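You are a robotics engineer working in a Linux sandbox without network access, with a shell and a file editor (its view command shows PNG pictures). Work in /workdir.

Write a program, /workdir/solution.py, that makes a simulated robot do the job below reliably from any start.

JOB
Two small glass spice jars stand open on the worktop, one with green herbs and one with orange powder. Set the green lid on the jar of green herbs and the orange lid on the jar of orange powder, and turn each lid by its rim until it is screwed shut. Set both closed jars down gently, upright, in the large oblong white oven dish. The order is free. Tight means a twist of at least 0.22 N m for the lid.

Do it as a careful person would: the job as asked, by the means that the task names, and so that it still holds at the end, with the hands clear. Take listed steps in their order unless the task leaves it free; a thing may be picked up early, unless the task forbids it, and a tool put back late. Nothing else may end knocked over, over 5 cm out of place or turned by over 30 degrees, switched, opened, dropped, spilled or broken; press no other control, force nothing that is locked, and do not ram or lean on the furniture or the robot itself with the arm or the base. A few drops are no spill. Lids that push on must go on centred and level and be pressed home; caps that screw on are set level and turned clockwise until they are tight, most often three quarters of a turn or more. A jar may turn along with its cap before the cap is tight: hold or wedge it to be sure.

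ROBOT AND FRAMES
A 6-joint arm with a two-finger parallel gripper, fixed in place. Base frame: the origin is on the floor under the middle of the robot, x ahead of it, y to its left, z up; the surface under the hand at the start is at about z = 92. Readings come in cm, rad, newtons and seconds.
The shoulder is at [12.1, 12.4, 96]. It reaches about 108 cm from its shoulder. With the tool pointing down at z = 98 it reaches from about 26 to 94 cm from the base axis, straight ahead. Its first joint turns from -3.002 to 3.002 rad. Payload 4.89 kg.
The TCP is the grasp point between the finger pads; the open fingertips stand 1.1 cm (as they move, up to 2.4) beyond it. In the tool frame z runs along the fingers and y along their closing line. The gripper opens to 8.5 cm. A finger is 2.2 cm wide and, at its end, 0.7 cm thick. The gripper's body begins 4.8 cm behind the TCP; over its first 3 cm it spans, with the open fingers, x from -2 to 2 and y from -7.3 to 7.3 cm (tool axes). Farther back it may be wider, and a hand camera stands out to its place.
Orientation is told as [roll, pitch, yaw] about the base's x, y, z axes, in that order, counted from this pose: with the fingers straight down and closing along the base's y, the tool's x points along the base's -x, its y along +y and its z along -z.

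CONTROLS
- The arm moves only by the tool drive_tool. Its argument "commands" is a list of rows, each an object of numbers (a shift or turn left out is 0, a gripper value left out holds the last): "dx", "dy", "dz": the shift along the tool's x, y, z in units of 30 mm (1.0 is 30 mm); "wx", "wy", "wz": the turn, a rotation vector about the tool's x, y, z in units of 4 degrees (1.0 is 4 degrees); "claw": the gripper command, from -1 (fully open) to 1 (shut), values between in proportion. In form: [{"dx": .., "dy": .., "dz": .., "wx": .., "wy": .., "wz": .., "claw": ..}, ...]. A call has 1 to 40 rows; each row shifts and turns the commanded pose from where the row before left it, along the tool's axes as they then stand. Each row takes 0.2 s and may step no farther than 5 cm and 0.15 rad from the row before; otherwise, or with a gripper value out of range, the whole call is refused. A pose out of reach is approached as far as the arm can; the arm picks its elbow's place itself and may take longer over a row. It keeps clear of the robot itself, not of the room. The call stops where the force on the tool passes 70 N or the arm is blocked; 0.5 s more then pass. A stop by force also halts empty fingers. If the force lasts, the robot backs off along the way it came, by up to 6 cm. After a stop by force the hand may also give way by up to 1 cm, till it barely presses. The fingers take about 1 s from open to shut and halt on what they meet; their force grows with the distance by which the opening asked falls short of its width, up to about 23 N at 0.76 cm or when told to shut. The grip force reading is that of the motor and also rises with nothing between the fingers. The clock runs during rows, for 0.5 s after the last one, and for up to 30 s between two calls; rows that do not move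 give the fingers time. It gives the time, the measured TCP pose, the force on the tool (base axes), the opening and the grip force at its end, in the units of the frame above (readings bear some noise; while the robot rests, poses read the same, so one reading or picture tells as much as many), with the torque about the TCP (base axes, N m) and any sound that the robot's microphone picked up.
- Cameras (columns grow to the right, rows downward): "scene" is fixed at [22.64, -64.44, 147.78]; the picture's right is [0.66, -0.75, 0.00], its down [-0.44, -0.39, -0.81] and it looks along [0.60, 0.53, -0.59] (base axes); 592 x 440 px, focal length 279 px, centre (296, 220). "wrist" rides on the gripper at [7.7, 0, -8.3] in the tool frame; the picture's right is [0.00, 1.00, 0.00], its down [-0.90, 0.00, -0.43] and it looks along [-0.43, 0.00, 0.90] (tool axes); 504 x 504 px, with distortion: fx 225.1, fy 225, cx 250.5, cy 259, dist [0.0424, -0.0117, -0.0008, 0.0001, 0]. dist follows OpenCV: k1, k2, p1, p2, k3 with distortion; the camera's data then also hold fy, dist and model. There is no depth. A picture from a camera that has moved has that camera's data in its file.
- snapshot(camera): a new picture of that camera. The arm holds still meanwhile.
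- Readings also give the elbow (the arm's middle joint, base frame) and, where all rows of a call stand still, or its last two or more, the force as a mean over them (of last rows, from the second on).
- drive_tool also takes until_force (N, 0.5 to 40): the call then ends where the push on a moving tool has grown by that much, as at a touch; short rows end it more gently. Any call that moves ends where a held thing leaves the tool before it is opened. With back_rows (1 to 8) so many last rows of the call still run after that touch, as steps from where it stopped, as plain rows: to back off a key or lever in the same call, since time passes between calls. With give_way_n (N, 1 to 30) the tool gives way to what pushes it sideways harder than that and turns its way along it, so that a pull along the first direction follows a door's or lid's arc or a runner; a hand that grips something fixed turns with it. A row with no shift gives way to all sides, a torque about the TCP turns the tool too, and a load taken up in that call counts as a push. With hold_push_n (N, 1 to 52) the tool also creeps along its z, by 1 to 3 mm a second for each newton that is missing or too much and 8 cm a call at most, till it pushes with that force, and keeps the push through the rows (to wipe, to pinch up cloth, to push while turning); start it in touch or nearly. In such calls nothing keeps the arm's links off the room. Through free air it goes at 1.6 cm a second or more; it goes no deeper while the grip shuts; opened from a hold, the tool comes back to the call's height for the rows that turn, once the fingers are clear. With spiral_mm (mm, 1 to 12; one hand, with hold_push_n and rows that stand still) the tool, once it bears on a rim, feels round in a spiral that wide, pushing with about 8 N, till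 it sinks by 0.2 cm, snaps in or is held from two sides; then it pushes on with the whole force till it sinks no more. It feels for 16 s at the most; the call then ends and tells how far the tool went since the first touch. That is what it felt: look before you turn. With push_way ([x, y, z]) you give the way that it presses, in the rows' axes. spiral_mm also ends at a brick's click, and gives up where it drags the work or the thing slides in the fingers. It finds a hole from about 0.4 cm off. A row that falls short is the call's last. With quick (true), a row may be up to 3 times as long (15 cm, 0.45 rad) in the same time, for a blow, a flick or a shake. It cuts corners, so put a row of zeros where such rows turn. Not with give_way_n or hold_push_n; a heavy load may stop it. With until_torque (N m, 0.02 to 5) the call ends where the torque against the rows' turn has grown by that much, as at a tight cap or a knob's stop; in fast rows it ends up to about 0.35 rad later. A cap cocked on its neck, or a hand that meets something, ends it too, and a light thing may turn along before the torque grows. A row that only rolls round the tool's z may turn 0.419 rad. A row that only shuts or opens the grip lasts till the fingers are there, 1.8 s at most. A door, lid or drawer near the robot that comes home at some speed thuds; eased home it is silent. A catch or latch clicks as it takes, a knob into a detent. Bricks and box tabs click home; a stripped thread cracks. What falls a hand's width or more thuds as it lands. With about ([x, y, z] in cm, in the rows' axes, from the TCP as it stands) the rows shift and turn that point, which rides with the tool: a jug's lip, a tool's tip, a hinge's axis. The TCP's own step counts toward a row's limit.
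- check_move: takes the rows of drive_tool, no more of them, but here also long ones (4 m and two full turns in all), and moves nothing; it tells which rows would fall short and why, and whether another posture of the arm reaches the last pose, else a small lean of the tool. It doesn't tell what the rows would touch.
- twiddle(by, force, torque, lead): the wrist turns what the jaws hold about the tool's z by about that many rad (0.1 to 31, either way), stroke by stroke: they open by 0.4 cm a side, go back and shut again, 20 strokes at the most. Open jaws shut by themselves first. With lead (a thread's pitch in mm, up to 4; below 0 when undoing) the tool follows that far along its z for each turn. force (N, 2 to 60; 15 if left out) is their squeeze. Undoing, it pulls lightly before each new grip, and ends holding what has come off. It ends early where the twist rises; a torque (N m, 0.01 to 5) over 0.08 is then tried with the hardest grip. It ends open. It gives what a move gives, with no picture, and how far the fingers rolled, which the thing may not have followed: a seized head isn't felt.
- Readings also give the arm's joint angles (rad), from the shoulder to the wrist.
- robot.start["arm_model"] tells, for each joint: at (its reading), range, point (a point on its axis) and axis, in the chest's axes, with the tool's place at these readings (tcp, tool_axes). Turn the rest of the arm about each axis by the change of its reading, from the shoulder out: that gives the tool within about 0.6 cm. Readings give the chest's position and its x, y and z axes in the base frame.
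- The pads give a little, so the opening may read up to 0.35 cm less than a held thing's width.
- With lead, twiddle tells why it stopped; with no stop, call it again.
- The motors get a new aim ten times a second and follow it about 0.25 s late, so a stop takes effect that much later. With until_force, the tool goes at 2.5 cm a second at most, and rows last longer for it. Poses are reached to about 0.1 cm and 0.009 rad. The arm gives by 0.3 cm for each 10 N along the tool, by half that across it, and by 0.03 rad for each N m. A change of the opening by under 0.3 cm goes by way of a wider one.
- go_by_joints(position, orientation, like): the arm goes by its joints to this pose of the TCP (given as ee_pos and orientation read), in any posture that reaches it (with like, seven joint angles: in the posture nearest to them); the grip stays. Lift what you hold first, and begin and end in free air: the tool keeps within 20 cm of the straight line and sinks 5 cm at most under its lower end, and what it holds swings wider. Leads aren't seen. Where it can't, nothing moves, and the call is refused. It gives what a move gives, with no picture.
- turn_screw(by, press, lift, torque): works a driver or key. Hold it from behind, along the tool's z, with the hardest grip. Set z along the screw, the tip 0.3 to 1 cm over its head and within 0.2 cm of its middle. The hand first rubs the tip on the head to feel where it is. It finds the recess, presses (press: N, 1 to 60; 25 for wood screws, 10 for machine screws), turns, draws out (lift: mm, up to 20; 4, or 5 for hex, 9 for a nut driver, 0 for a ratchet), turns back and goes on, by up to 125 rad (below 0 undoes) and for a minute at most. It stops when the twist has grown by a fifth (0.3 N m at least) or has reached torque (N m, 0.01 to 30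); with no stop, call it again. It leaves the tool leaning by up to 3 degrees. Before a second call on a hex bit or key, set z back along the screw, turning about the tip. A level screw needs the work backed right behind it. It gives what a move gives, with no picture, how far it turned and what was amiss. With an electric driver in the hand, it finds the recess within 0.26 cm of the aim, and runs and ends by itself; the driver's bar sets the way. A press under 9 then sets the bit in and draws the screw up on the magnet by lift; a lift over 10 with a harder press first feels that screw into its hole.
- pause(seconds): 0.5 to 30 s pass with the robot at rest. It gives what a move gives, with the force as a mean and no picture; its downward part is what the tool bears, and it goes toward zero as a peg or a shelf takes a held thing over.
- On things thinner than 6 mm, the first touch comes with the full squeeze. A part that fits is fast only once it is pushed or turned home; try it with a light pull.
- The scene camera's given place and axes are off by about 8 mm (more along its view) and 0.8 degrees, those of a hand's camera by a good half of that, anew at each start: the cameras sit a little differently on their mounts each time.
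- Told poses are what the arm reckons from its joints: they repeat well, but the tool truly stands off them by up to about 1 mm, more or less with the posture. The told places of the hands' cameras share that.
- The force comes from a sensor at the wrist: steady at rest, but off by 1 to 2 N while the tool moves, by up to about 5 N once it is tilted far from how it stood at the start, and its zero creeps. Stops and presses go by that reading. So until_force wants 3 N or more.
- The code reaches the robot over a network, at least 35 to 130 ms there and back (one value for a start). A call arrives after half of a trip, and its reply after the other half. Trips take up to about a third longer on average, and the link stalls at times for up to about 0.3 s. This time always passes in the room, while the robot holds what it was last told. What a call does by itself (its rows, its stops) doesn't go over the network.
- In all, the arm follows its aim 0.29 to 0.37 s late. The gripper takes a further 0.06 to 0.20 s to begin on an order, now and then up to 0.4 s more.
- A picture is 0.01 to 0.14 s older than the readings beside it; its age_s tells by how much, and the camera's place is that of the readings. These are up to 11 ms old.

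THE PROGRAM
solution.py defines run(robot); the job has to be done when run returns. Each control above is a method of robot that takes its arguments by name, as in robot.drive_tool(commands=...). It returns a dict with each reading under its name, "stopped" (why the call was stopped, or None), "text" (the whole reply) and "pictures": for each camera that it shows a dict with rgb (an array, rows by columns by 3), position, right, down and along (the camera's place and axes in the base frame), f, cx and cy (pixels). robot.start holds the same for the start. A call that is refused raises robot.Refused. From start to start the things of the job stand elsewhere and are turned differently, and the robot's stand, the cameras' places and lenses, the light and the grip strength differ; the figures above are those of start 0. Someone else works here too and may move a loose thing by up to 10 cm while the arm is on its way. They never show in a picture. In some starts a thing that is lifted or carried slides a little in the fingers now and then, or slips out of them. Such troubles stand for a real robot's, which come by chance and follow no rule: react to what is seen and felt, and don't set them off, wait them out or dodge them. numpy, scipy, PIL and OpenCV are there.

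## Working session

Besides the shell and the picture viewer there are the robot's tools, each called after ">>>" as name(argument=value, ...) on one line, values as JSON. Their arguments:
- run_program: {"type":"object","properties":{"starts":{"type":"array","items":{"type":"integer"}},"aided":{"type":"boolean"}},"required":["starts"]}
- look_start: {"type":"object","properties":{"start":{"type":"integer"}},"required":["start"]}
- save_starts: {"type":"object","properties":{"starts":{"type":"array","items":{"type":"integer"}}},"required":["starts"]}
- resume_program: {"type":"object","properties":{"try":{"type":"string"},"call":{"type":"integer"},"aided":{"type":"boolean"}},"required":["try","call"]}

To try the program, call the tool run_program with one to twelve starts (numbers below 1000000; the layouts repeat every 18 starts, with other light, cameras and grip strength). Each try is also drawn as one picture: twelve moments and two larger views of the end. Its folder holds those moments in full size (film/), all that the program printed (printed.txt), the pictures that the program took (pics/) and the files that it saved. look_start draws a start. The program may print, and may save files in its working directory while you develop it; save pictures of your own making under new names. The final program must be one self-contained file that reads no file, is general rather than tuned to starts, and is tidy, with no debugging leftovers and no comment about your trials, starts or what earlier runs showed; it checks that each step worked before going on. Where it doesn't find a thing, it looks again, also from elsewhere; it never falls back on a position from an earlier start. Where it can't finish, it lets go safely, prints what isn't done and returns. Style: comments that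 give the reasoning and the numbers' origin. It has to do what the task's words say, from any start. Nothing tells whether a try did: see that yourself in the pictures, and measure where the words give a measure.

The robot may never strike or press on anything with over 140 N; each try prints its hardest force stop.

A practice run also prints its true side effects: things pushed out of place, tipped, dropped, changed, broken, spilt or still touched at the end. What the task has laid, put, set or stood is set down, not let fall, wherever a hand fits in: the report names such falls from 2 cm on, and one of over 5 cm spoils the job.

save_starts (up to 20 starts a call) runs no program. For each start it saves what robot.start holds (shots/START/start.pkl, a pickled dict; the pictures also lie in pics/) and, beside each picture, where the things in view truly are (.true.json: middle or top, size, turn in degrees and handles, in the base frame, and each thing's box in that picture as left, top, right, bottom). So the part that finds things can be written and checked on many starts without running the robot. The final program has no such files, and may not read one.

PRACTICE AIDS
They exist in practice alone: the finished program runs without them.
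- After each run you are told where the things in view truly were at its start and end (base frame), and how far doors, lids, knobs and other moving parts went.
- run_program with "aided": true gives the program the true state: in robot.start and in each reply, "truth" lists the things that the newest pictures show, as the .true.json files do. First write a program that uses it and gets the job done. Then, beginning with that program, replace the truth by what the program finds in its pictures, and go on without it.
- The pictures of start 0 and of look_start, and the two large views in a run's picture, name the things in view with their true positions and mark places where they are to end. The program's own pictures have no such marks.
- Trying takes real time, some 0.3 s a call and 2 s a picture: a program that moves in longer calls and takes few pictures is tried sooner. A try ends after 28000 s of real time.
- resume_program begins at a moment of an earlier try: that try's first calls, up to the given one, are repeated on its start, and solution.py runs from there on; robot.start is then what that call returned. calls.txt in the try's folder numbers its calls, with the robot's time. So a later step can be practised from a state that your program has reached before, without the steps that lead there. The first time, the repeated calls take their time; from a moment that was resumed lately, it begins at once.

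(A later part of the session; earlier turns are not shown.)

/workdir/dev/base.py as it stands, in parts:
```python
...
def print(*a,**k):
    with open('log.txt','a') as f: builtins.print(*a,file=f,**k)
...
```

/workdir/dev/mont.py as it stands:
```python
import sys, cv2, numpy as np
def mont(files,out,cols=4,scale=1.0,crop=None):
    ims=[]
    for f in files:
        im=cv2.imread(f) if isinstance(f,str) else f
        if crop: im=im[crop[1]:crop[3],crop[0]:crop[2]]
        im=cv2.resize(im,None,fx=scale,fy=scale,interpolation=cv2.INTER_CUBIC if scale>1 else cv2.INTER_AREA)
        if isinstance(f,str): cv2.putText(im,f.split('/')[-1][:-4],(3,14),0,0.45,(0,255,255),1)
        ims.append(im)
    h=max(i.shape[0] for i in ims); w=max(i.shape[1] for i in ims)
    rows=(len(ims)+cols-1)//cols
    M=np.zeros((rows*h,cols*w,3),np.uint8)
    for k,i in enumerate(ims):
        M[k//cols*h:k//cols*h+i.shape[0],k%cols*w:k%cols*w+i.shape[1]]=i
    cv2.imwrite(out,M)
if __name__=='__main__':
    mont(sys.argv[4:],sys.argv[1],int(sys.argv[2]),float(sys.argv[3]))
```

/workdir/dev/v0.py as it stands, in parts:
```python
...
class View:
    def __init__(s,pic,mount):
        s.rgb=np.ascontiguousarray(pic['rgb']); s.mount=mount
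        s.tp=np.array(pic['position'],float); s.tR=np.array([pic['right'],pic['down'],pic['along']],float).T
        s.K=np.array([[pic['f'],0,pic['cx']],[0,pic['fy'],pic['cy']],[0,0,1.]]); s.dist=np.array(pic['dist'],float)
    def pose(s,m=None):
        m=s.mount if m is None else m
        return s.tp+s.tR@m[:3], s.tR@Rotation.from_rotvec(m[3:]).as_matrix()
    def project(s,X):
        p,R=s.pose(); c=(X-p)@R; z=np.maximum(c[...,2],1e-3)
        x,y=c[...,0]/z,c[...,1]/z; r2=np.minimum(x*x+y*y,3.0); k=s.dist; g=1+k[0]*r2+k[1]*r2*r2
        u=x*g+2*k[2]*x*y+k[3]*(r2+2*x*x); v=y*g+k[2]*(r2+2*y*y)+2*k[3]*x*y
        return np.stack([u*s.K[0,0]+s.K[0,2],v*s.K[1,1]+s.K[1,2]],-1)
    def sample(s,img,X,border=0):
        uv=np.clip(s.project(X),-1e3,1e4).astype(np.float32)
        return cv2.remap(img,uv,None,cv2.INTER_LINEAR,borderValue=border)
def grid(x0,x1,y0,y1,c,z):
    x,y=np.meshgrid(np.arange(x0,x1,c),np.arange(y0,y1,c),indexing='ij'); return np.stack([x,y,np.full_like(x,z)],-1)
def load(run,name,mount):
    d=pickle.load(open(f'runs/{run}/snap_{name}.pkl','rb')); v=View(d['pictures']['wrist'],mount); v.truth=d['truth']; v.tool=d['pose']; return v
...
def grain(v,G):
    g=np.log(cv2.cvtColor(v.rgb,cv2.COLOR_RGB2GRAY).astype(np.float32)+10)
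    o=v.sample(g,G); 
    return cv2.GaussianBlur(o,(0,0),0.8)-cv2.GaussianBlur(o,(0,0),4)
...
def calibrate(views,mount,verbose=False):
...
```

```bash
cd /workdir; cat > dev/data.py <<'EOF'
from v0 import *
import glob,os,json
def truth_of(views):
    T={}
    for v in views:
        for t in v.truth or []:
            T[(t['name'],round(t['centre'][0]/2),round(t['centre'][1]/2))]=t
    lids=sorted([t for k,t in T.items() if k[0]=='lid'],key=lambda t:t['centre'][1])
    jars=sorted([t for k,t in T.items() if k[0]=='spice jar'],key=lambda t:t['centre'][1])
    dish=[t for k,t in T.items() if k[0]=='oven dish'][0]
    return dict(glid=np.array(lids[0]['centre']),olid=np.array(lids[-1]['centre']),gjar=np.array(jars[0]['centre']),ojar=np.array(jars[-1]['centre']),dish=dish)
def surveys():
    for run in sorted(glob.glob('runs/01[12]_start*')):
        run=run[5:]; f=f'dev/mount{run[-2:]}.pkl'
        mount=pickle.load(open(f,'rb')) if os.path.exists(f) else np.zeros(6)
        V=[load(run,f'v{i}',mount) for i in range(8)]
        if not os.path.exists(f): calibrate(V,mount); pickle.dump(mount,open(f,'wb'))
        yield run[-2:],V,truth_of(V)
EOF
cat > dev/v3.py <<'EOF'
from data import *
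np.set_printoptions(precision=2,suppress=True,linewidth=200)
def hsv(c): 
    return cv2.cvtColor(np.float32(c).reshape(1,-1,3)/255,cv2.COLOR_RGB2HSV)[0]
for n,V,T in surveys():
    G=grid(45,80,-40,0,1,92)
    tab=[]
    for v in V[1:]:
        c=v.sample(v.rgb,G).reshape(-1,3); c=c[c.max(1)>60]; tab.append(np.median(c,0))
    tab=np.array(tab); t=np.median(tab,0)
    gain=np.array([176,152,132])/t
    out=[]
    for k,z in (('olid',93.8),('ojar',98.5),('glid',93.8),('gjar',98.5)):
        cs=[]
        for v in V[1:]:
            P=grid(T[k][0]-.8,T[k][0]+.9,T[k][1]-.8,T[k][1]+.9,0.4,z)
            c=np.median(v.sample(v.rgb,P).reshape(-1,3),0)
            if c.max()>60: cs.append(c)
        h=hsv(np.array(cs)*gain); h0=hsv(np.array(cs))
        out.append(f"{k} h{np.median(h0[:,0]):.0f}>{h[:,0].min():.0f}-{h[:,0].max():.0f} s{h[:,1].min():.2f}-{h[:,1].max():.2f} v{np.median(h[:,2]):.2f}")
    print(n,t,(tab[:,1].min()/t[1]).round(2),(tab[:,1].max()/t[1]).round(2),*out,sep=' | ')
EOF
python3 dev/v3.py
```

```text
18 | [191. 171. 164.] | 0.85 | 1.11 | olid h23>23-27 s0.72-0.78 v0.85 | ojar h34>32-38 s0.36-0.88 v0.73 | glid h127>109-119 s0.31-0.51 v0.50 | gjar h75>54-69 s0.34-0.42 v0.42
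19 | [182.5 166.  153. ] | 0.87 | 1.14 | olid h24>22-25 s0.69-0.78 v0.88 | ojar h37>34-36 s0.45-0.79 v0.75 | glid h128>112-122 s0.27-0.51 v0.53 | gjar h79>11-71 s0.06-0.41 v0.43
20 | [180. 163. 147.] | 0.95 | 1.06 | olid h26>24-27 s0.11-0.82 v0.87 | ojar h35>32-34 s0.71-0.78 v0.74 | glid h125>98-120 s0.17-0.51 v0.54 | gjar h74>64-69 s0.36-0.42 v0.41
21 | [165. 143. 132.] | 0.95 | 1.07 | olid h23>23-24 s0.70-0.79 v0.90 | ojar h34>33-37 s0.58-0.82 v0.79 | glid h125>114-122 s0.30-0.51 v0.53 | gjar h72>68-72 s0.35-0.43 v0.43
22 | [143. 131. 119.] | 0.97 | 1.37 | olid h25>23-24 s0.77-0.82 v0.86 | ojar h36>32-36 s0.66-0.89 v0.74 | glid h126>104-119 s0.21-0.52 v0.51 | gjar h79>66-73 s0.36-0.50 v0.43
23 | [164. 146. 135.] | 0.96 | 1.05 | olid h24>23-25 s0.76-0.82 v0.88 | ojar h34>33-36 s0.71-0.89 v0.67 | glid h119>89-118 s0.20-0.52 v0.52 | gjar h71>60-70 s0.34-0.54 v0.40
24 | [210. 181. 163.] | 0.94 | 1.05 | olid h24>18-25 s0.06-0.79 v0.81 | ojar h33>33-36 s0.67-0.85 v0.78 | glid h118>101-121 s0.20-0.50 v0.52 | gjar h68>66-70 s0.35-0.42 v0.43
25 | [172. 152. 140.] | 0.95 | 1.01 | olid h24>23-24 s0.73-0.80 v0.91 | ojar h33>32-36 s0.67-0.87 v0.78 | glid h130>109-122 s0.20-0.52 v0.56 | gjar h74>63-74 s0.36-0.40 v0.41
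26 | [175. 157. 144.] | 0.94 | 1.08 | olid h25>23-30 s0.04-0.79 v0.90 | ojar h36>33-36 s0.65-0.80 v0.82 | glid h128>112-122 s0.22-0.51 v0.54 | gjar h78>66-72 s0.33-0.46 v0.46
27 | [185. 164. 150.] | 0.88 | 1.09 | olid h25>23-26 s0.69-0.77 v0.90 | ojar h35>34-35 s0.69-0.73 v0.71 | glid h126>110-122 s0.23-0.51 v0.59 | gjar h74>65-71 s0.31-0.51 v0.44
28 | [158. 135. 117.] | 0.84 | 1.03 | olid h24>23-25 s0.73-0.80 v0.85 | ojar h34>32-37 s0.66-0.86 v0.83 | glid h116>114-121 s0.29-0.51 v0.50 | gjar h65>60-72 s0.34-0.46 v0.45
29 | [197. 175. 154.] | 0.98 | 1.05 | olid h25>19-27 s0.09-0.80 v0.84 | ojar h35>19-35 s0.09-0.74 v0.77 | glid h119>103-120 s0.24-0.50 v0.55 | gjar h72>58-72 s0.33-0.40 v0.42
30 | [180. 161. 148.] | 0.98 | 1.03 | olid h23>22-24 s0.06-0.80 v0.80 | ojar h34>32-35 s0.63-0.84 v0.77 | glid h128>117-122 s0.35-0.50 v0.49 | gjar h75>61-71 s0.31-0.40 v0.44
31 | [154. 131. 111.] | 0.91 | 1.02 | olid h23>22-25 s0.73-0.82 v0.89 | ojar h34>34-37 s0.68-0.78 v0.78 | glid h115>115-121 s0.27-0.52 v0.49 | gjar h68>61-73 s0.36-0.43 v0.45
32 | [144.  136.  136.5] | 0.93 | 1.07 | olid h24>22-24 s0.75-0.81 v0.87 | ojar h35>31-36 s0.63-0.87 v0.81 | glid h142>115-123 s0.27-0.51 v0.52 | gjar h89>58-71 s0.32-0.39 v0.44
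33 | [177. 158. 141.] | 0.92 | 1.07 | olid h25>23-25 s0.73-0.80 v0.91 | ojar h35>33-38 s0.70-0.85 v0.81 | glid h124>110-121 s0.27-0.50 v0.52 | gjar h75>64-72 s0.36-0.42 v0.44
34 | [182. 158. 134.] | 0.96 | 1.04 | olid h25>23-25 s0.70-0.80 v0.88 | ojar h35>33-37 s0.69-0.86 v0.80 | glid h108>103-117 s0.29-0.52 v0.54 | gjar h66>62-68 s0.42-0.43 v0.45
35 | [171. 148. 131.] | 0.93 | 1.06 | olid h24>23-25 s0.75-0.79 v0.86 | ojar h33>33-36 s0.66-0.84 v0.79 | glid h119>106-121 s0.23-0.51 v0.50 | gjar h69>62-73 s0.29-0.42 v0.42
```

```bash
cd /workdir; cat > dev/v4.py <<'EOF'
from data import *
from scipy import ndimage
def chroma(v):
    l=np.log(cv2.GaussianBlur(v.rgb.astype(np.float32),(0,0),0.7)+10)
    return np.dstack([l[...,0]-l[...,1],l[...,1]-l[...,2]])
def table_map(V,G,w=11,th=0.6):
    gr=[grain(v,G) for v in V]; ok=[]
    for v in V:
        ok.append(cv2.erode((v.sample(v.rgb.max(2),G)>60).astype(np.uint8),np.ones((w,w))))
    cnt=np.zeros(G.shape[:2]); best=np.zeros(G.shape[:2])
    for i,j in itertools.combinations(range(len(V)),2):
        a,b=np.clip(gr[i],-.08,.08),np.clip(gr[j],-.08,.08)
        c=ncc(a,b,w)*ok[i]*ok[j]; best=np.maximum(best,c); cnt+=c>th
    return best,cnt
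if __name__=='__main__':
  out=[]
  for n,V,T in surveys():
    if n not in ('18','21','22','31','32','35'): continue
    G=grid(10,125,-90,35,0.25,TABLE)
    best,cnt=table_map(V,G)
    O=np.array([v.sample(v.rgb,G) for v in V]).astype(float); O[O.max(-1)<60]=np.nan
    med=np.nan_to_num(np.nanmedian(O,0)).astype(np.uint8)
    out+= [med[::-1,::-1,::-1], cv2.applyColorMap(np.uint8(np.clip(best,0,1)*255),cv2.COLORMAP_JET)[::-1,::-1]]
  mont(out,'dev/o.png',4,0.9)
EOF
python3 dev/v4.py 2>&1 | grep -v -i warn
```

```text
  med=np.nan_to_num(np.nanmedian(O,0)).astype(np.uint8)
```

View /workdir/dev/o.png

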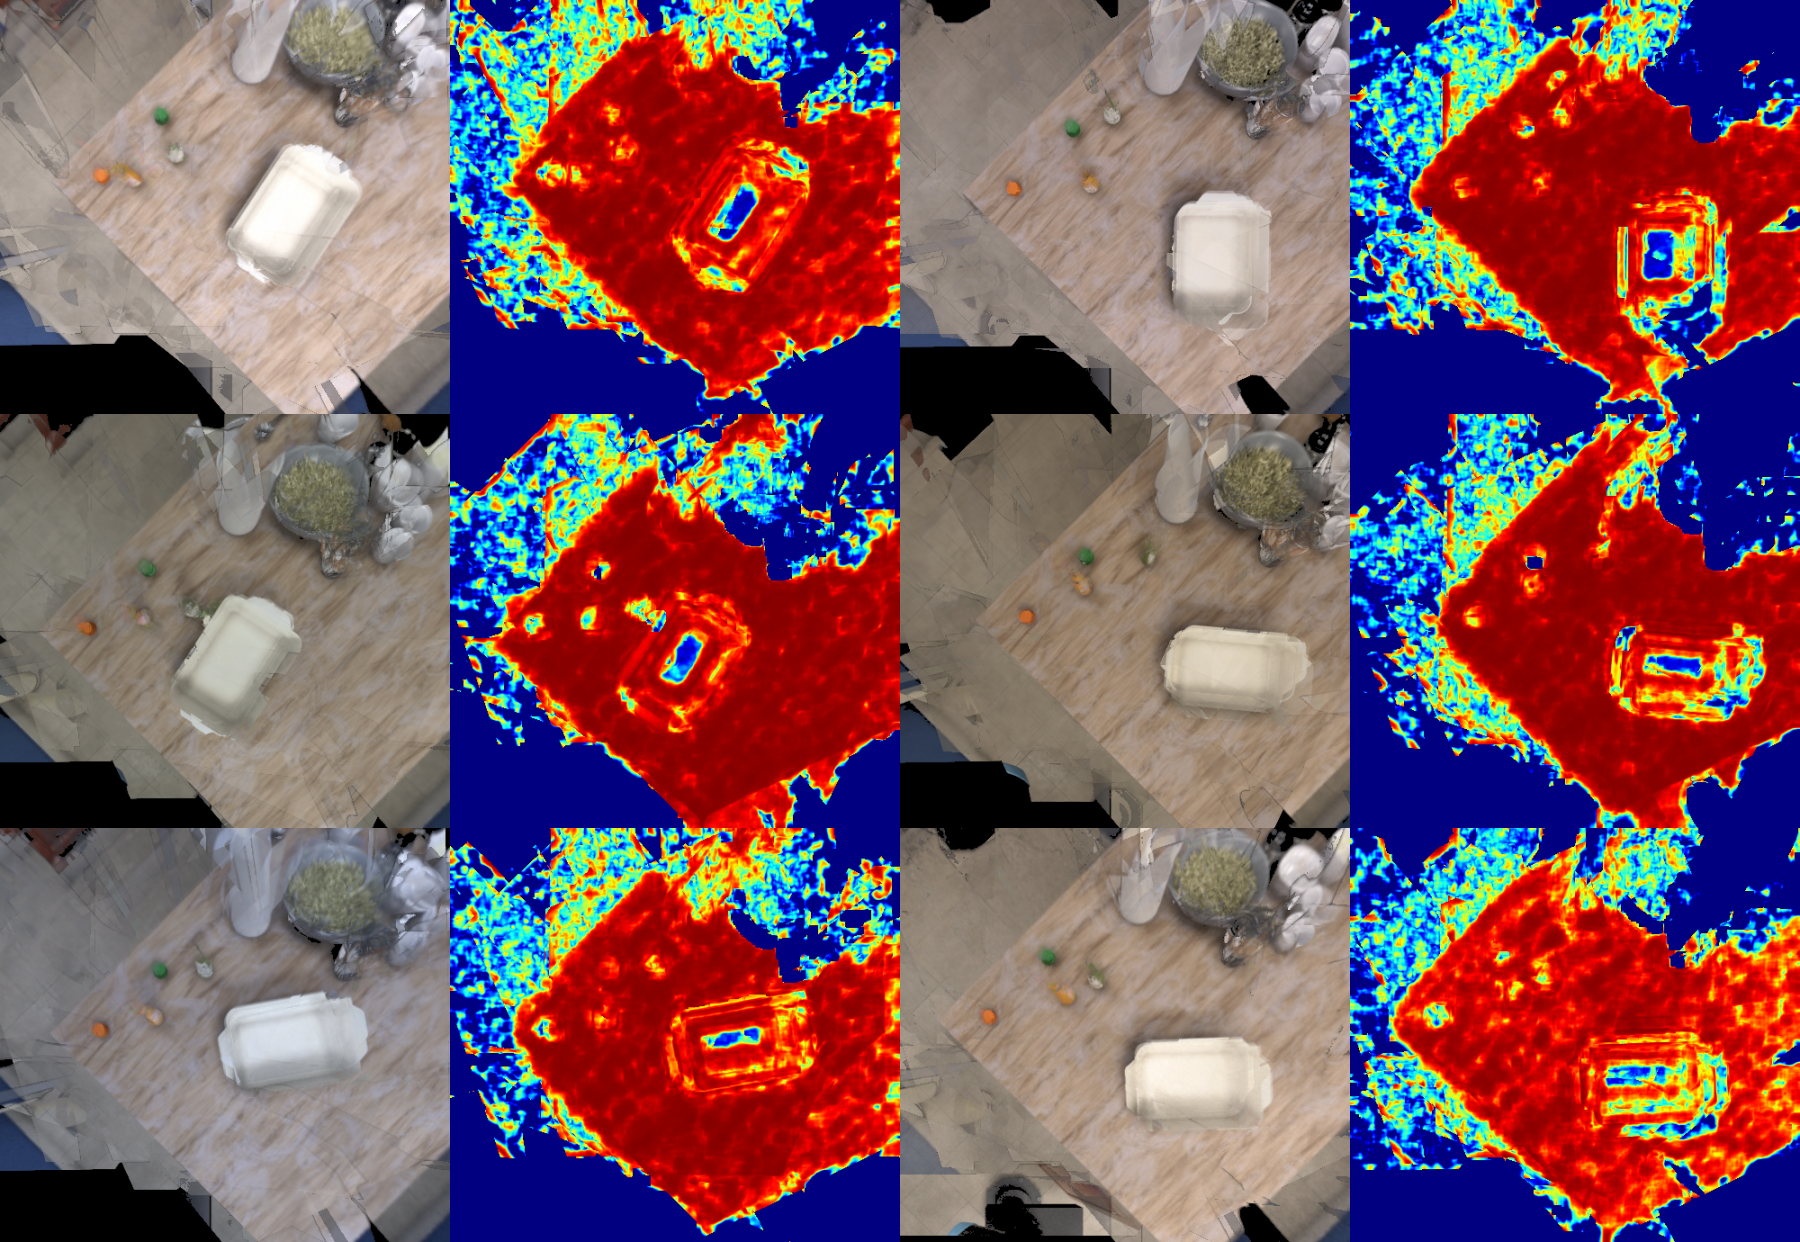

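```bash
cd /workdir; cat > dev/v5.py <<'EOF'
from data import *
from scipy import ndimage
import warnings; warnings.simplefilter('ignore')
def lg(v): return np.log(v.rgb.astype(np.float32)+10)
def table_map(V,G,w=11):
    L=[v.sample(lg(v),G) for v in V]
    ok=[cv2.erode((l.max(2)>np.log(65)).astype(np.uint8),np.ones((5,5)))>0 for l in L]
    gr=[]
    for l in L:
        g=l.mean(2); g=cv2.GaussianBlur(g,(0,0),0.8)-cv2.GaussianBlur(g,(0,0),2.5); gr.append(np.clip(g,-.04,.04))
    C=[np.where(ok[i]&ok[j],ncc(gr[i],gr[j],w),np.nan) for i,j in itertools.combinations(range(len(V)),2)]
    m=np.nan_to_num(np.nanmean(C,0))
    warm=np.nanmedian([np.where(o,l[...,0]-l[...,2],np.nan) for l,o in zip(L,ok)],0)
    ref=np.nanmedian(warm[m>0.6])
    return m,cv2.blur(np.nan_to_num(warm-ref,nan=-1),(9,9))
if __name__=='__main__':
  out=[]
  for n,V,T in surveys():
    if n not in ('18','21','22','31','32','35'): continue
    G=grid(10,125,-90,35,0.25,TABLE)
    m,wm=table_map(V,G)
    out+= [cv2.applyColorMap(np.uint8(np.clip(x,0,1)*255),cv2.COLORMAP_JET)[::-1,::-1] for x in (m,0.75+wm*2.5)]
  mont(out,'dev/o.png',4,0.9)
EOF
python3 dev/v5.py 2>&1 | grep -v -i warn
```

```text
(no output)
```

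View /workdir/dev/o.png

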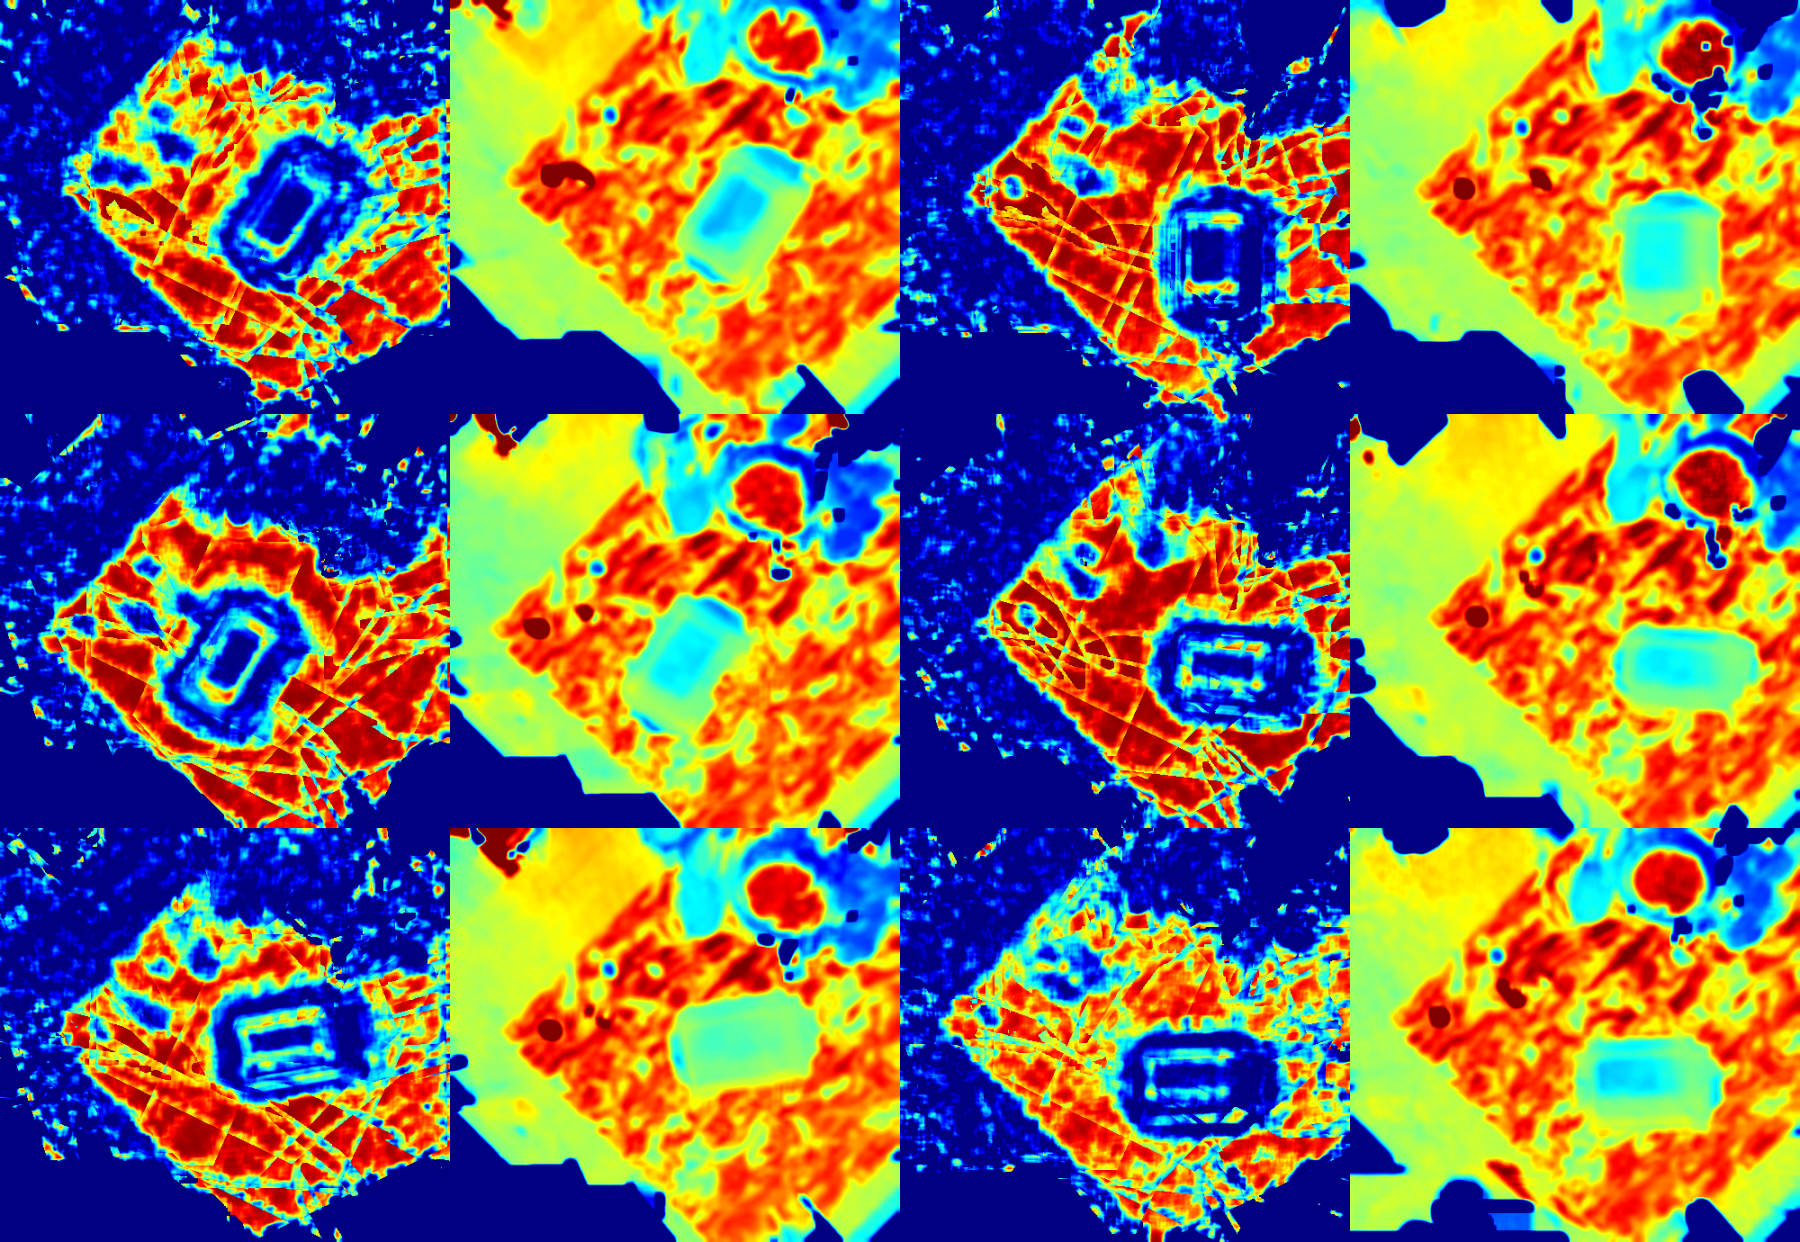

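```bash
cd /workdir; cat > dev/v6.py <<'EOF'
from data import *
def tint(v):
    l=np.log(cv2.GaussianBlur(v.rgb.astype(np.float32),(0,0),0.7)+10)
    return np.dstack([l[...,0]-l[...,1],l[...,1]-l[...,2]])
def ref_of(V):
    G=grid(45,80,-40,0,1,92); c=np.concatenate([v.sample(tint(v),G)[v.sample(v.rgb.max(2),G)>60] for v in V]); return np.median(c,0)
def show(v,ref):
    t=tint(v)-ref; a=np.degrees(np.arctan2(t[...,1],t[...,0]))%360; m=np.hypot(t[...,0],t[...,1])
    im=(v.rgb[:,:,::-1]*0.5).astype(np.uint8); ok=v.rgb.max(2)>45
    im[ok&(a>35)&(a<66)&(m>.35)]=(0,0,255); im[ok&(a>=66)&(a<95)&(m>.35)]=(0,255,255)
    im[ok&(a>=95)&(a<135)&(m>.2)]=(255,255,0); im[ok&(a>=135)&(a<185)&(m>.28)]=(0,255,0)
    return im
if __name__=='__main__':
  out=[]
  for n,V,T in surveys():
    if n in ('18','22','32','34'):
        ref=ref_of(V[1:]); out+=[show(V[2],ref),show(V[7],ref)]
  m=pickle.load(open('dev/mount4.pkl','rb')); V=[load('006_start4',f's{i}',m) for i in range(5)]; ref=ref_of(V)
  out+=[show(load('006_start4',k,m),ref) for k in ('gtop','oobl','hover','closed')]
  mont(out,'dev/o.png',4,0.95)
EOF
python3 dev/v6.py
```

```text
(no output)
```

View /workdir/dev/o.png

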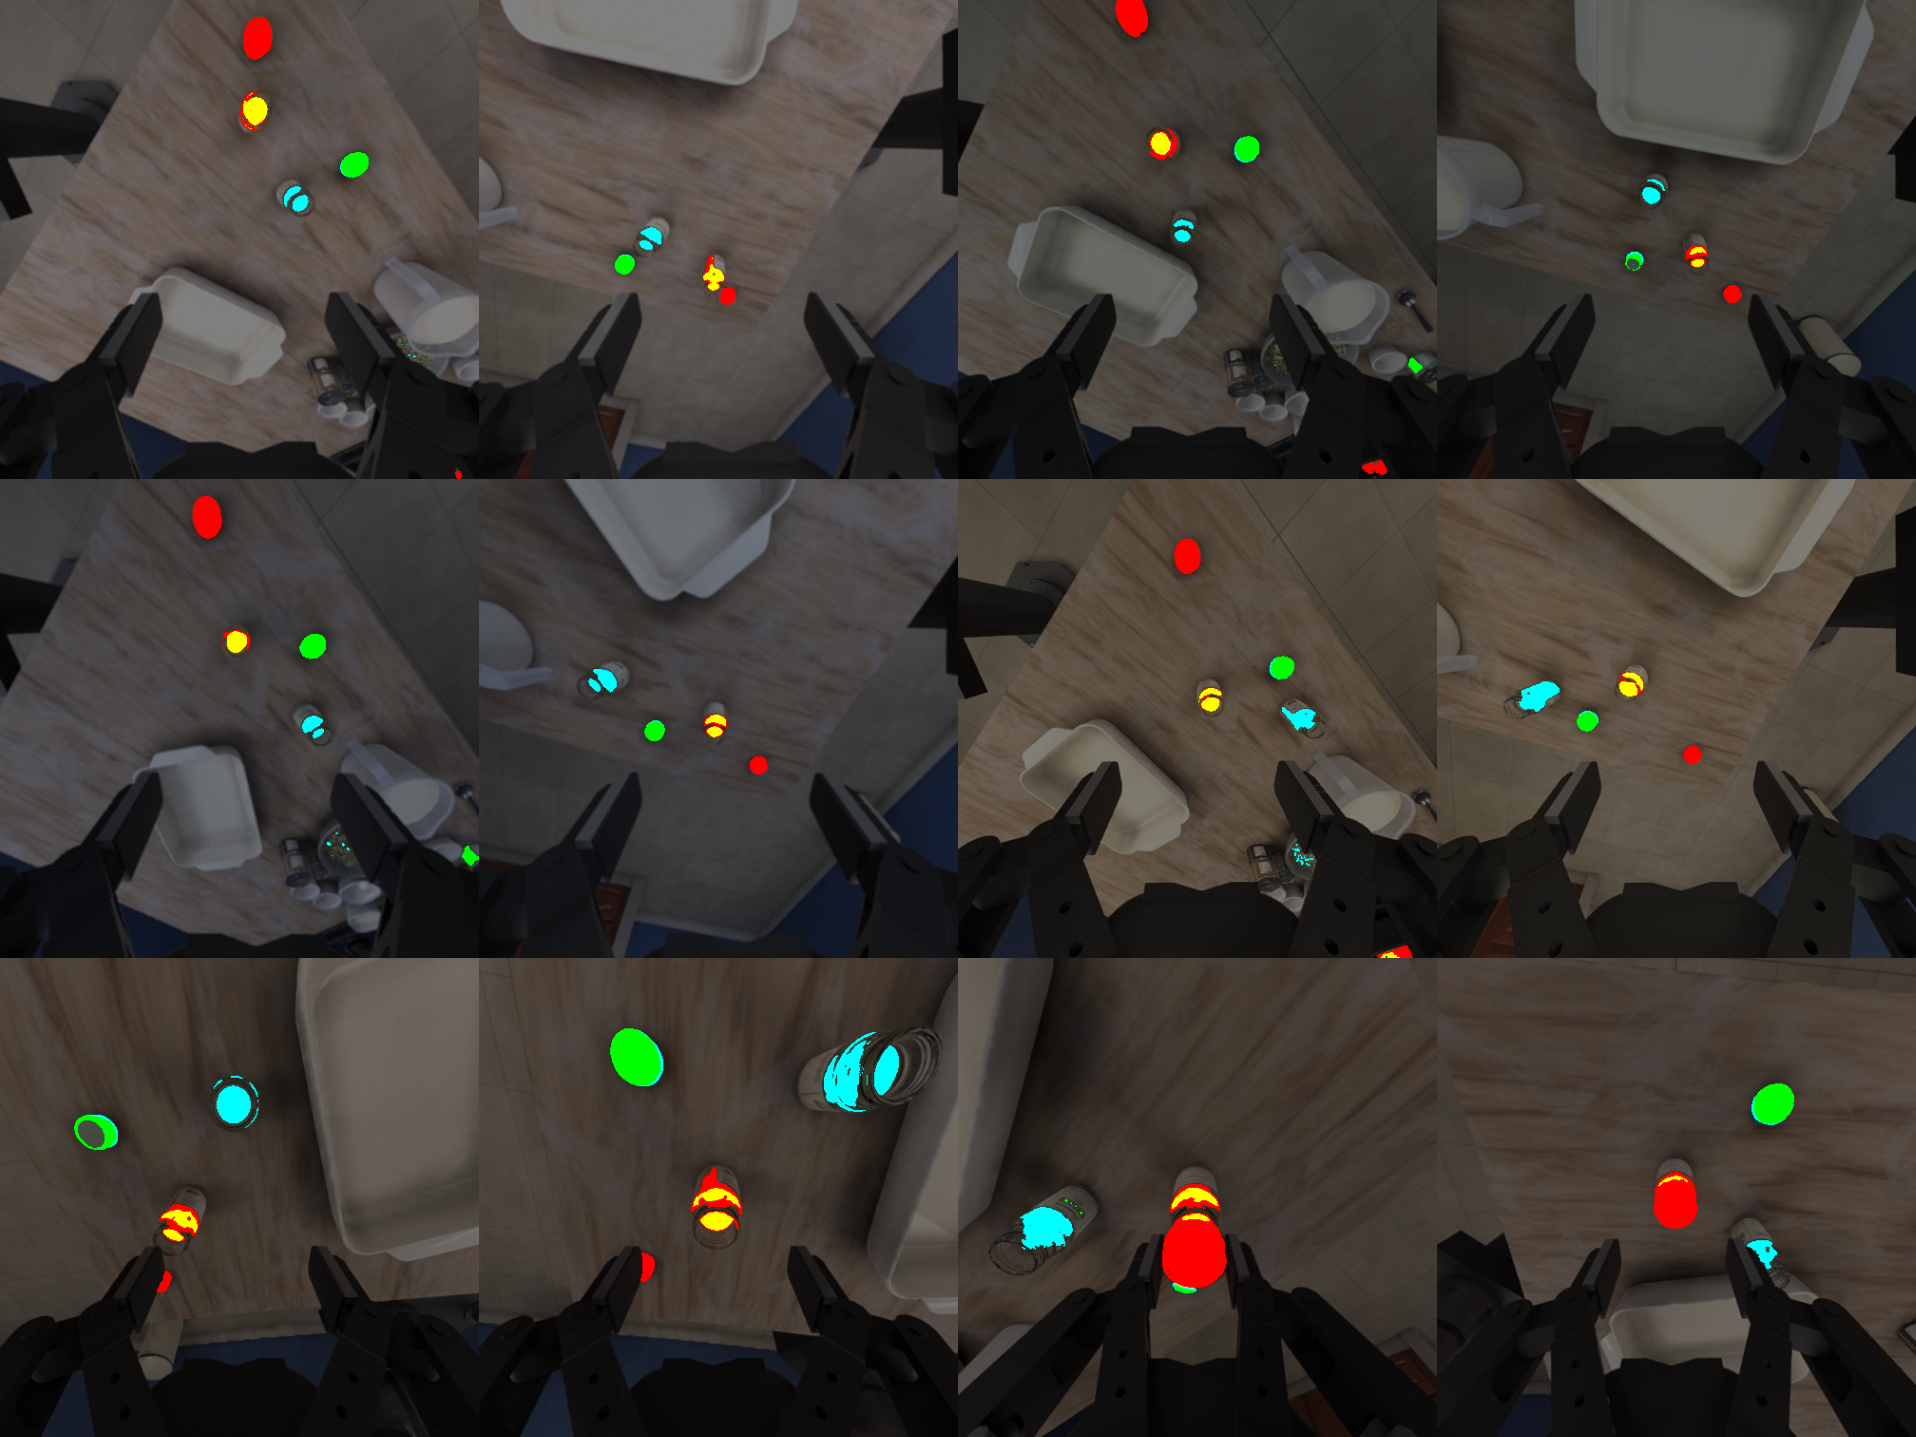

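```bash
cd /workdir; cat > dev/v7.py <<'EOF'
from v6 import *
np.set_printoptions(precision=2,suppress=True,linewidth=200)
def cyl(c,r,z0,z1):
    t=np.linspace(0,2*np.pi,30); return np.concatenate([np.c_[c[0]+r*np.cos(t),c[1]+r*np.sin(t),z+0*t] for z in (z0,z1)])
def stats(V,T,ref):
    out=[]
    for k,r,z0,z1,mm in (('olid',1.8,92.2,93.7,.3),('ojar',2,93,99,.35),('glid',1.8,92.2,93.7,.2),('gjar',2,93,99,.2)):
        A=[];M=[]
        for v in V:
            m=np.zeros(v.rgb.shape[:2],np.uint8); cv2.fillConvexPoly(m,cv2.convexHull(np.round(v.project(cyl(T[k],r,z0,z1))).astype(np.int32)),1)
            t=tint(v)-ref; a=np.degrees(np.arctan2(t[...,1],t[...,0]))%360; g=np.hypot(t[...,0],t[...,1]); s=(m>0)&(g>mm)&(v.rgb.max(2)>50); A+=list(a[s]); M+=list(g[s])
        out.append(f"{k} {np.percentile(A,[5,25,50,75,95]).round()} {np.median(M):.2f}")
    return out
for n,V,T in surveys():
    print(n,*stats(V[1:],T,ref_of(V[1:])))
for st in (0,4,7,14):
    m=pickle.load(open(f'dev/mount{st}.pkl','rb')); V=[load(f'006_start{st}',f's{i}',m) for i in range(5)]; ref=ref_of(V); T=truth_of(V)
    print(st,*stats([load(f'006_start{st}',k,m) for k in ('gtop','otop','oobl','lid108','lid98','grip')],T,ref))
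EOF
python3 dev/v7.py
```

```text
18 olid [39. 46. 50. 53. 62.] 0.66 ojar [61. 65. 69. 72. 78.] 0.66 glid [138. 146. 147. 151. 154.] 0.56 gjar [114. 117. 120. 123. 128.] 0.33
19 olid [38. 45. 49. 55. 57.] 0.65 ojar [61. 66. 70. 73. 78.] 0.72 glid [132. 142. 146. 149. 152.] 0.57 gjar [106. 110. 113. 116. 120.] 0.38
20 olid [40. 47. 53. 56. 58.] 0.78 ojar [57. 65. 69. 72. 77.] 0.68 glid [134. 144. 147. 153. 165.] 0.53 gjar [110. 113. 115. 118. 123.] 0.34
21 olid [41. 46. 50. 55. 57.] 0.67 ojar [62. 67. 70. 73. 78.] 0.68 glid [137. 144. 148. 152. 155.] 0.61 gjar [114. 117. 120. 123. 131.] 0.33
22 olid [36. 44. 50. 53. 55.] 0.82 ojar [55. 61. 66. 70. 77.] 0.71 glid [130. 142. 144. 148. 156.] 0.49 gjar [ 98. 106. 107. 110. 114.] 0.35
23 olid [38. 46. 50. 53. 57.] 0.77 ojar [59. 64. 67. 71. 78.] 0.69 glid [136. 144. 146. 151. 160.] 0.52 gjar [109. 111. 114. 117. 122.] 0.34
24 olid [40. 47. 52. 55. 58.] 0.75 ojar [64. 67. 70. 72. 78.] 0.68 glid [135. 144. 148. 153. 162.] 0.55 gjar [112. 116. 119. 122. 126.] 0.32
25 olid [38. 47. 50. 55. 57.] 0.71 ojar [62. 66. 69. 72. 78.] 0.68 glid [138. 146. 148. 156. 162.] 0.53 gjar [112. 115. 118. 121. 125.] 0.34
26 olid [41. 48. 51. 55. 58.] 0.65 ojar [64. 68. 71. 73. 79.] 0.72 glid [139. 146. 148. 152. 159.] 0.61 gjar [113. 114. 119. 123. 129.] 0.36
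27 olid [40. 48. 51. 56. 60.] 0.69 ojar [60. 66. 69. 73. 78.] 0.65 glid [140. 146. 148. 155. 159.] 0.50 gjar [112. 113. 117. 121. 126.] 0.35
28 olid [39. 46. 50. 56. 58.] 0.66 ojar [63. 67. 70. 73. 79.] 0.65 glid [136. 144. 147. 151. 155.] 0.57 gjar [112. 114. 117. 122. 127.] 0.32
29 olid [39. 47. 51. 56. 59.] 0.68 ojar [63. 67. 70. 73. 79.] 0.67 glid [134. 144. 147. 153. 158.] 0.49 gjar [113. 116. 119. 122. 127.] 0.32
30 olid [37. 44. 47. 52. 55.] 0.66 ojar [61. 65. 69. 73. 78.] 0.62 glid [136. 145. 148. 150. 152.] 0.62 gjar [114. 118. 121. 123. 127.] 0.32
31 olid [39. 46. 49. 54. 57.] 0.68 ojar [63. 67. 70. 73. 78.] 0.72 glid [140. 147. 149. 151. 157.] 0.63 gjar [111. 114. 118. 121. 126.] 0.34
32 olid [38. 46. 50. 54. 56.] 0.73 ojar [61. 65. 69. 71. 78.] 0.66 glid [139. 146. 148. 152. 155.] 0.55 gjar [115. 118. 121. 123. 128.] 0.32
33 olid [41. 48. 51. 55. 58.] 0.68 ojar [64. 68. 72. 74. 79.] 0.72 glid [139. 146. 148. 151. 156.] 0.63 gjar [114. 116. 119. 123. 127.] 0.35
34 olid [42. 47. 51. 56. 58.] 0.66 ojar [64. 68. 71. 73. 79.] 0.72 glid [136. 143. 146. 150. 155.] 0.56 gjar [110. 112. 115. 118. 123.] 0.36
35 olid [40. 47. 52. 54. 57.] 0.77 ojar [63. 67. 70. 72. 77.] 0.68 glid [134. 145. 148. 152. 158.] 0.54 gjar [110. 113. 117. 121. 126.] 0.33
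0 olid [35. 43. 47. 52. 57.] 0.65 ojar [57. 65. 68. 73. 79.] 0.68 glid [139. 147. 151. 153. 157.] 0.54 gjar [110. 113. 115. 120. 125.] 0.42
4 olid [35. 42. 46. 50. 55.] 0.70 ojar [57. 64. 68. 73. 78.] 0.81 glid [138. 146. 148. 151. 163.] 0.51 gjar [104. 109. 110. 113. 120.] 0.37
7 olid [38. 45. 49. 53. 57.] 0.70 ojar [62. 67. 70. 77. 79.] 0.76 glid [145. 147. 147. 148. 150.] 0.84 gjar [111. 113. 114. 115. 121.] 0.40
14 olid [36. 44. 48. 52. 56.] 0.69 ojar [64. 68. 71. 73. 79.] 0.85 glid [142. 149. 150. 151. 155.] 0.61 gjar [112. 113. 114. 117. 154.] 0.53
```

```bash
cd /workdir; sed -i "s/s.K=np.array(\[\[pic\['f'\],0,pic\['cx'\]\],\[0,pic\['fy'\],pic\['cy'\]\]/s.K=np.array([[pic['f'],0,pic['cx']-.5],[0,pic['fy'],pic['cy']-.5]/" dev/v0.py; grep -n "s.K=" dev/v0.py; rm dev/mount*.pkl; python3 dev/v0.py >/dev/null; cat > dev/v8.py <<'EOF'
from v6 import *
from scipy.optimize import minimize
np.set_printoptions(precision=2,suppress=True,linewidth=200)
def mouth(v,c0,r0=1.3,r1=2.0,z=102):
    g=np.log(cv2.cvtColor(v.rgb,cv2.COLOR_RGB2GRAY).astype(np.float32)+10)
    r,t=np.meshgrid(np.arange(r0,r1,.03),np.linspace(0,2*np.pi,72,endpoint=False)); ring=np.stack([r*np.cos(t),r*np.sin(t),0*r],-1)
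    def sharp(c):
        p=np.median(v.sample(g,ring+[c[0],c[1],z]),0); return -np.sum(np.diff(p)**2)
    cs=[c0[:2]+[a,b] for a in np.arange(-.4,.41,.04) for b in np.arange(-.4,.41,.04)]
    s=np.array([sharp(c) for c in cs]); c=cs[s.argmin()]
    c=minimize(sharp,c,method='Nelder-Mead',options=dict(initial_simplex=[c,c+[.03,0],c+[0,.03]],xatol=.003)).x
    return c,s.reshape(21,21)
out=[]
for st in (0,4,5,7,9,14):
    m=pickle.load(open(f'dev/mount{st}.pkl','rb')); V=[load(f'006_start{st}',f's{i}',m) for i in range(5)]; ref=ref_of(V); T=truth_of(V)
    for k,j in (('gtop','gjar'),('otop','ojar')):
        v=load(f'006_start{st}',k,m); c,s=mouth(v,T[j]); c2,_=mouth(v,T[j],0.9,2.2)
        print(st,k,'cam',v.pose()[0]-[*T[j][:2],102],'err',c-T[j][:2],c2-T[j][:2],round(s.min()/np.median(s),1))
        o=cv2.resize(v.sample(v.rgb,grid(c[0]-2.6,c[0]+2.6,c[1]-2.6,c[1]+2.6,.02,102))[:,:,::-1],(260,260)); cv2.circle(o,(130,130),int(1.75*50),(255,0,0),1)
        out.append(o)
mont(out,'dev/o.png',6,1)
EOF
python3 dev/v8.py
```

```text
11:        s.K=np.array([[pic['f'],0,pic['cx']-.5],[0,pic['fy'],pic['cy']-.5],[0,0,1.]]); s.dist=np.array(pic['dist'],float)
0 gtop cam [ 0.58  0.17 16.35] err [0.16 0.07] [0.16 0.07] 21.8
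0 otop cam [ 0.4   0.38 13.36] err [0.11 0.05] [0.1  0.07] 33.6
4 gtop cam [-0.09 -0.42 16.91] err [-0.03  0.01] [-0.03  0.01] 11.0
4 otop cam [ 0.15 -0.26 13.8 ] err [-0.02 -0.02] [-0.03 -0.02] 19.0
5 gtop cam [ 0.61 -0.77 16.68] err [ 0.25 -0.07] [ 0.33 -0.15] 7.3
5 otop cam [ 0.77 -0.5  13.69] err [ 0.15 -0.  ] [ 0.13 -0.03] 15.3
7 gtop cam [ 0.26 -0.38 16.67] err [ 0.06 -0.08] [ 0.05 -0.09] 6.9
7 otop cam [ 0.42 -0.25 13.62] err [ 0.02 -0.08] [ 0.01 -0.08] 10.9
9 gtop cam [ 0.43 -0.36 16.3 ] err [0.2 0.1] [0.19 0.1 ] 5.0
9 otop cam [ 0.36 -0.2  13.36] err [0.19 0.12] [0.21 0.08] 9.1
14 gtop cam [-0.32  0.2  16.03] err [ 0.  -0.1] [ 0.01 -0.1 ] 9.6
14 otop cam [-0.31  0.13 13.09] err [ 0.05 -0.06] [ 0.04 -0.05] 35.1
```

View /workdir/dev/o.png

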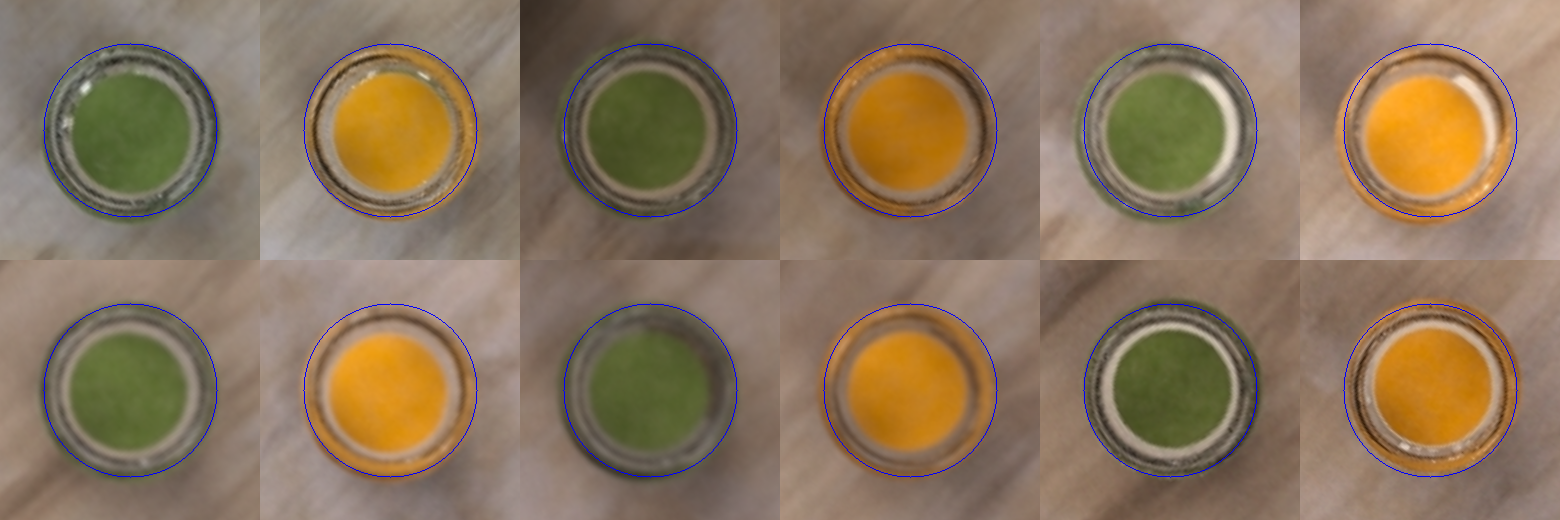

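```bash
cd /workdir; cat > dev/v8.py <<'EOF'
from v6 import *
from scipy import ndimage
np.set_printoptions(precision=2,suppress=True,linewidth=200)
def disc(v,ref,c0,ang,z):
    t=tint(v)-ref; s=t@np.float32([np.cos(np.radians(ang)),np.sin(np.radians(ang))])
    c=c0[:2]
    r,a=np.meshgrid(np.arange(0.8,2.0,.02),np.linspace(0,2*np.pi,48,endpoint=False)); u=np.stack([np.cos(a),np.sin(a),0*a],-1)
    for it in range(3):
        p=v.sample(s,u*r[...,None]+[*c,z]); lev=np.median(p[:,:5]); low=np.median(p.min(1))
        e=r[0][np.argmax(p<(lev+low)/2,1)]
        A=np.c_[u[:,0,:2],np.ones(48)]
        x=least_squares(lambda x:A@x-e,[0,0,1.4],loss='cauchy',f_scale=.04).x
        c=c+x[:2]
    return c,x[2],np.median(abs(A@x-e)),lev,low
E={}
for st in (0,4,5,7,9,14):
    m=pickle.load(open(f'dev/mount{st}.pkl','rb')); V=[load(f'006_start{st}',f's{i}',m) for i in range(5)]; ref=ref_of(V); T=truth_of(V)
    for k,j,ang in (('gtop','gjar',115),('otop','ojar',72)):
        v=load(f'006_start{st}',k,m)
        for z in (98,99,100,101):
            c,*rest=disc(v,ref,T[j]+[.3,-.2,0],ang,z); E.setdefault(z,[]).append(c-T[j][:2])
            if z==99: print(st,k,'cam',v.pose()[0]-[*T[j][:2],102],'err',c-T[j][:2],np.array(rest))
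for z in E: print(z,np.mean(E[z],0),np.sqrt(np.mean(np.square(E[z]),0)))
EOF
python3 dev/v8.py
```

```text
0 gtop cam [ 0.58  0.17 16.35] err [0.16 0.07] [1.4  0.   0.57 0.04]
0 otop cam [ 0.4   0.38 13.36] err [0.1  0.04] [1.4  0.02 1.46 0.1 ]
4 gtop cam [-0.09 -0.42 16.91] err [-0.02  0.01] [1.38 0.   0.57 0.04]
4 otop cam [ 0.15 -0.26 13.8 ] err [-0.03 -0.05] [1.38 0.   1.53 0.13]
5 gtop cam [ 0.61 -0.77 16.68] err [ 0.24 -0.07] [1.38 0.   0.57 0.03]
5 otop cam [ 0.77 -0.5  13.69] err [ 0.16 -0.01] [1.38 0.   1.44 0.15]
7 gtop cam [ 0.26 -0.38 16.67] err [ 0.06 -0.08] [1.36 0.   0.57 0.03]
7 otop cam [ 0.42 -0.25 13.62] err [ 0.02 -0.08] [1.37 0.01 1.4  0.11]
9 gtop cam [ 0.43 -0.36 16.3 ] err [0.17 0.17] [1.4  0.01 0.57 0.05]
9 otop cam [ 0.36 -0.2  13.36] err [0.19 0.12] [1.38 0.02 1.42 0.18]
14 gtop cam [-0.32  0.2  16.03] err [ 0.03 -0.1 ] [1.38 0.   0.57 0.03]
14 otop cam [-0.31  0.13 13.09] err [ 0.06 -0.05] [1.39 0.01 1.45 0.03]
98 [0.08 0.01] [0.12 0.09]
99 [ 0.09 -0.  ] [0.13 0.08]
100 [ 0.11 -0.01] [0.14 0.08]
101 [ 0.11 -0.02] [0.15 0.09]
```

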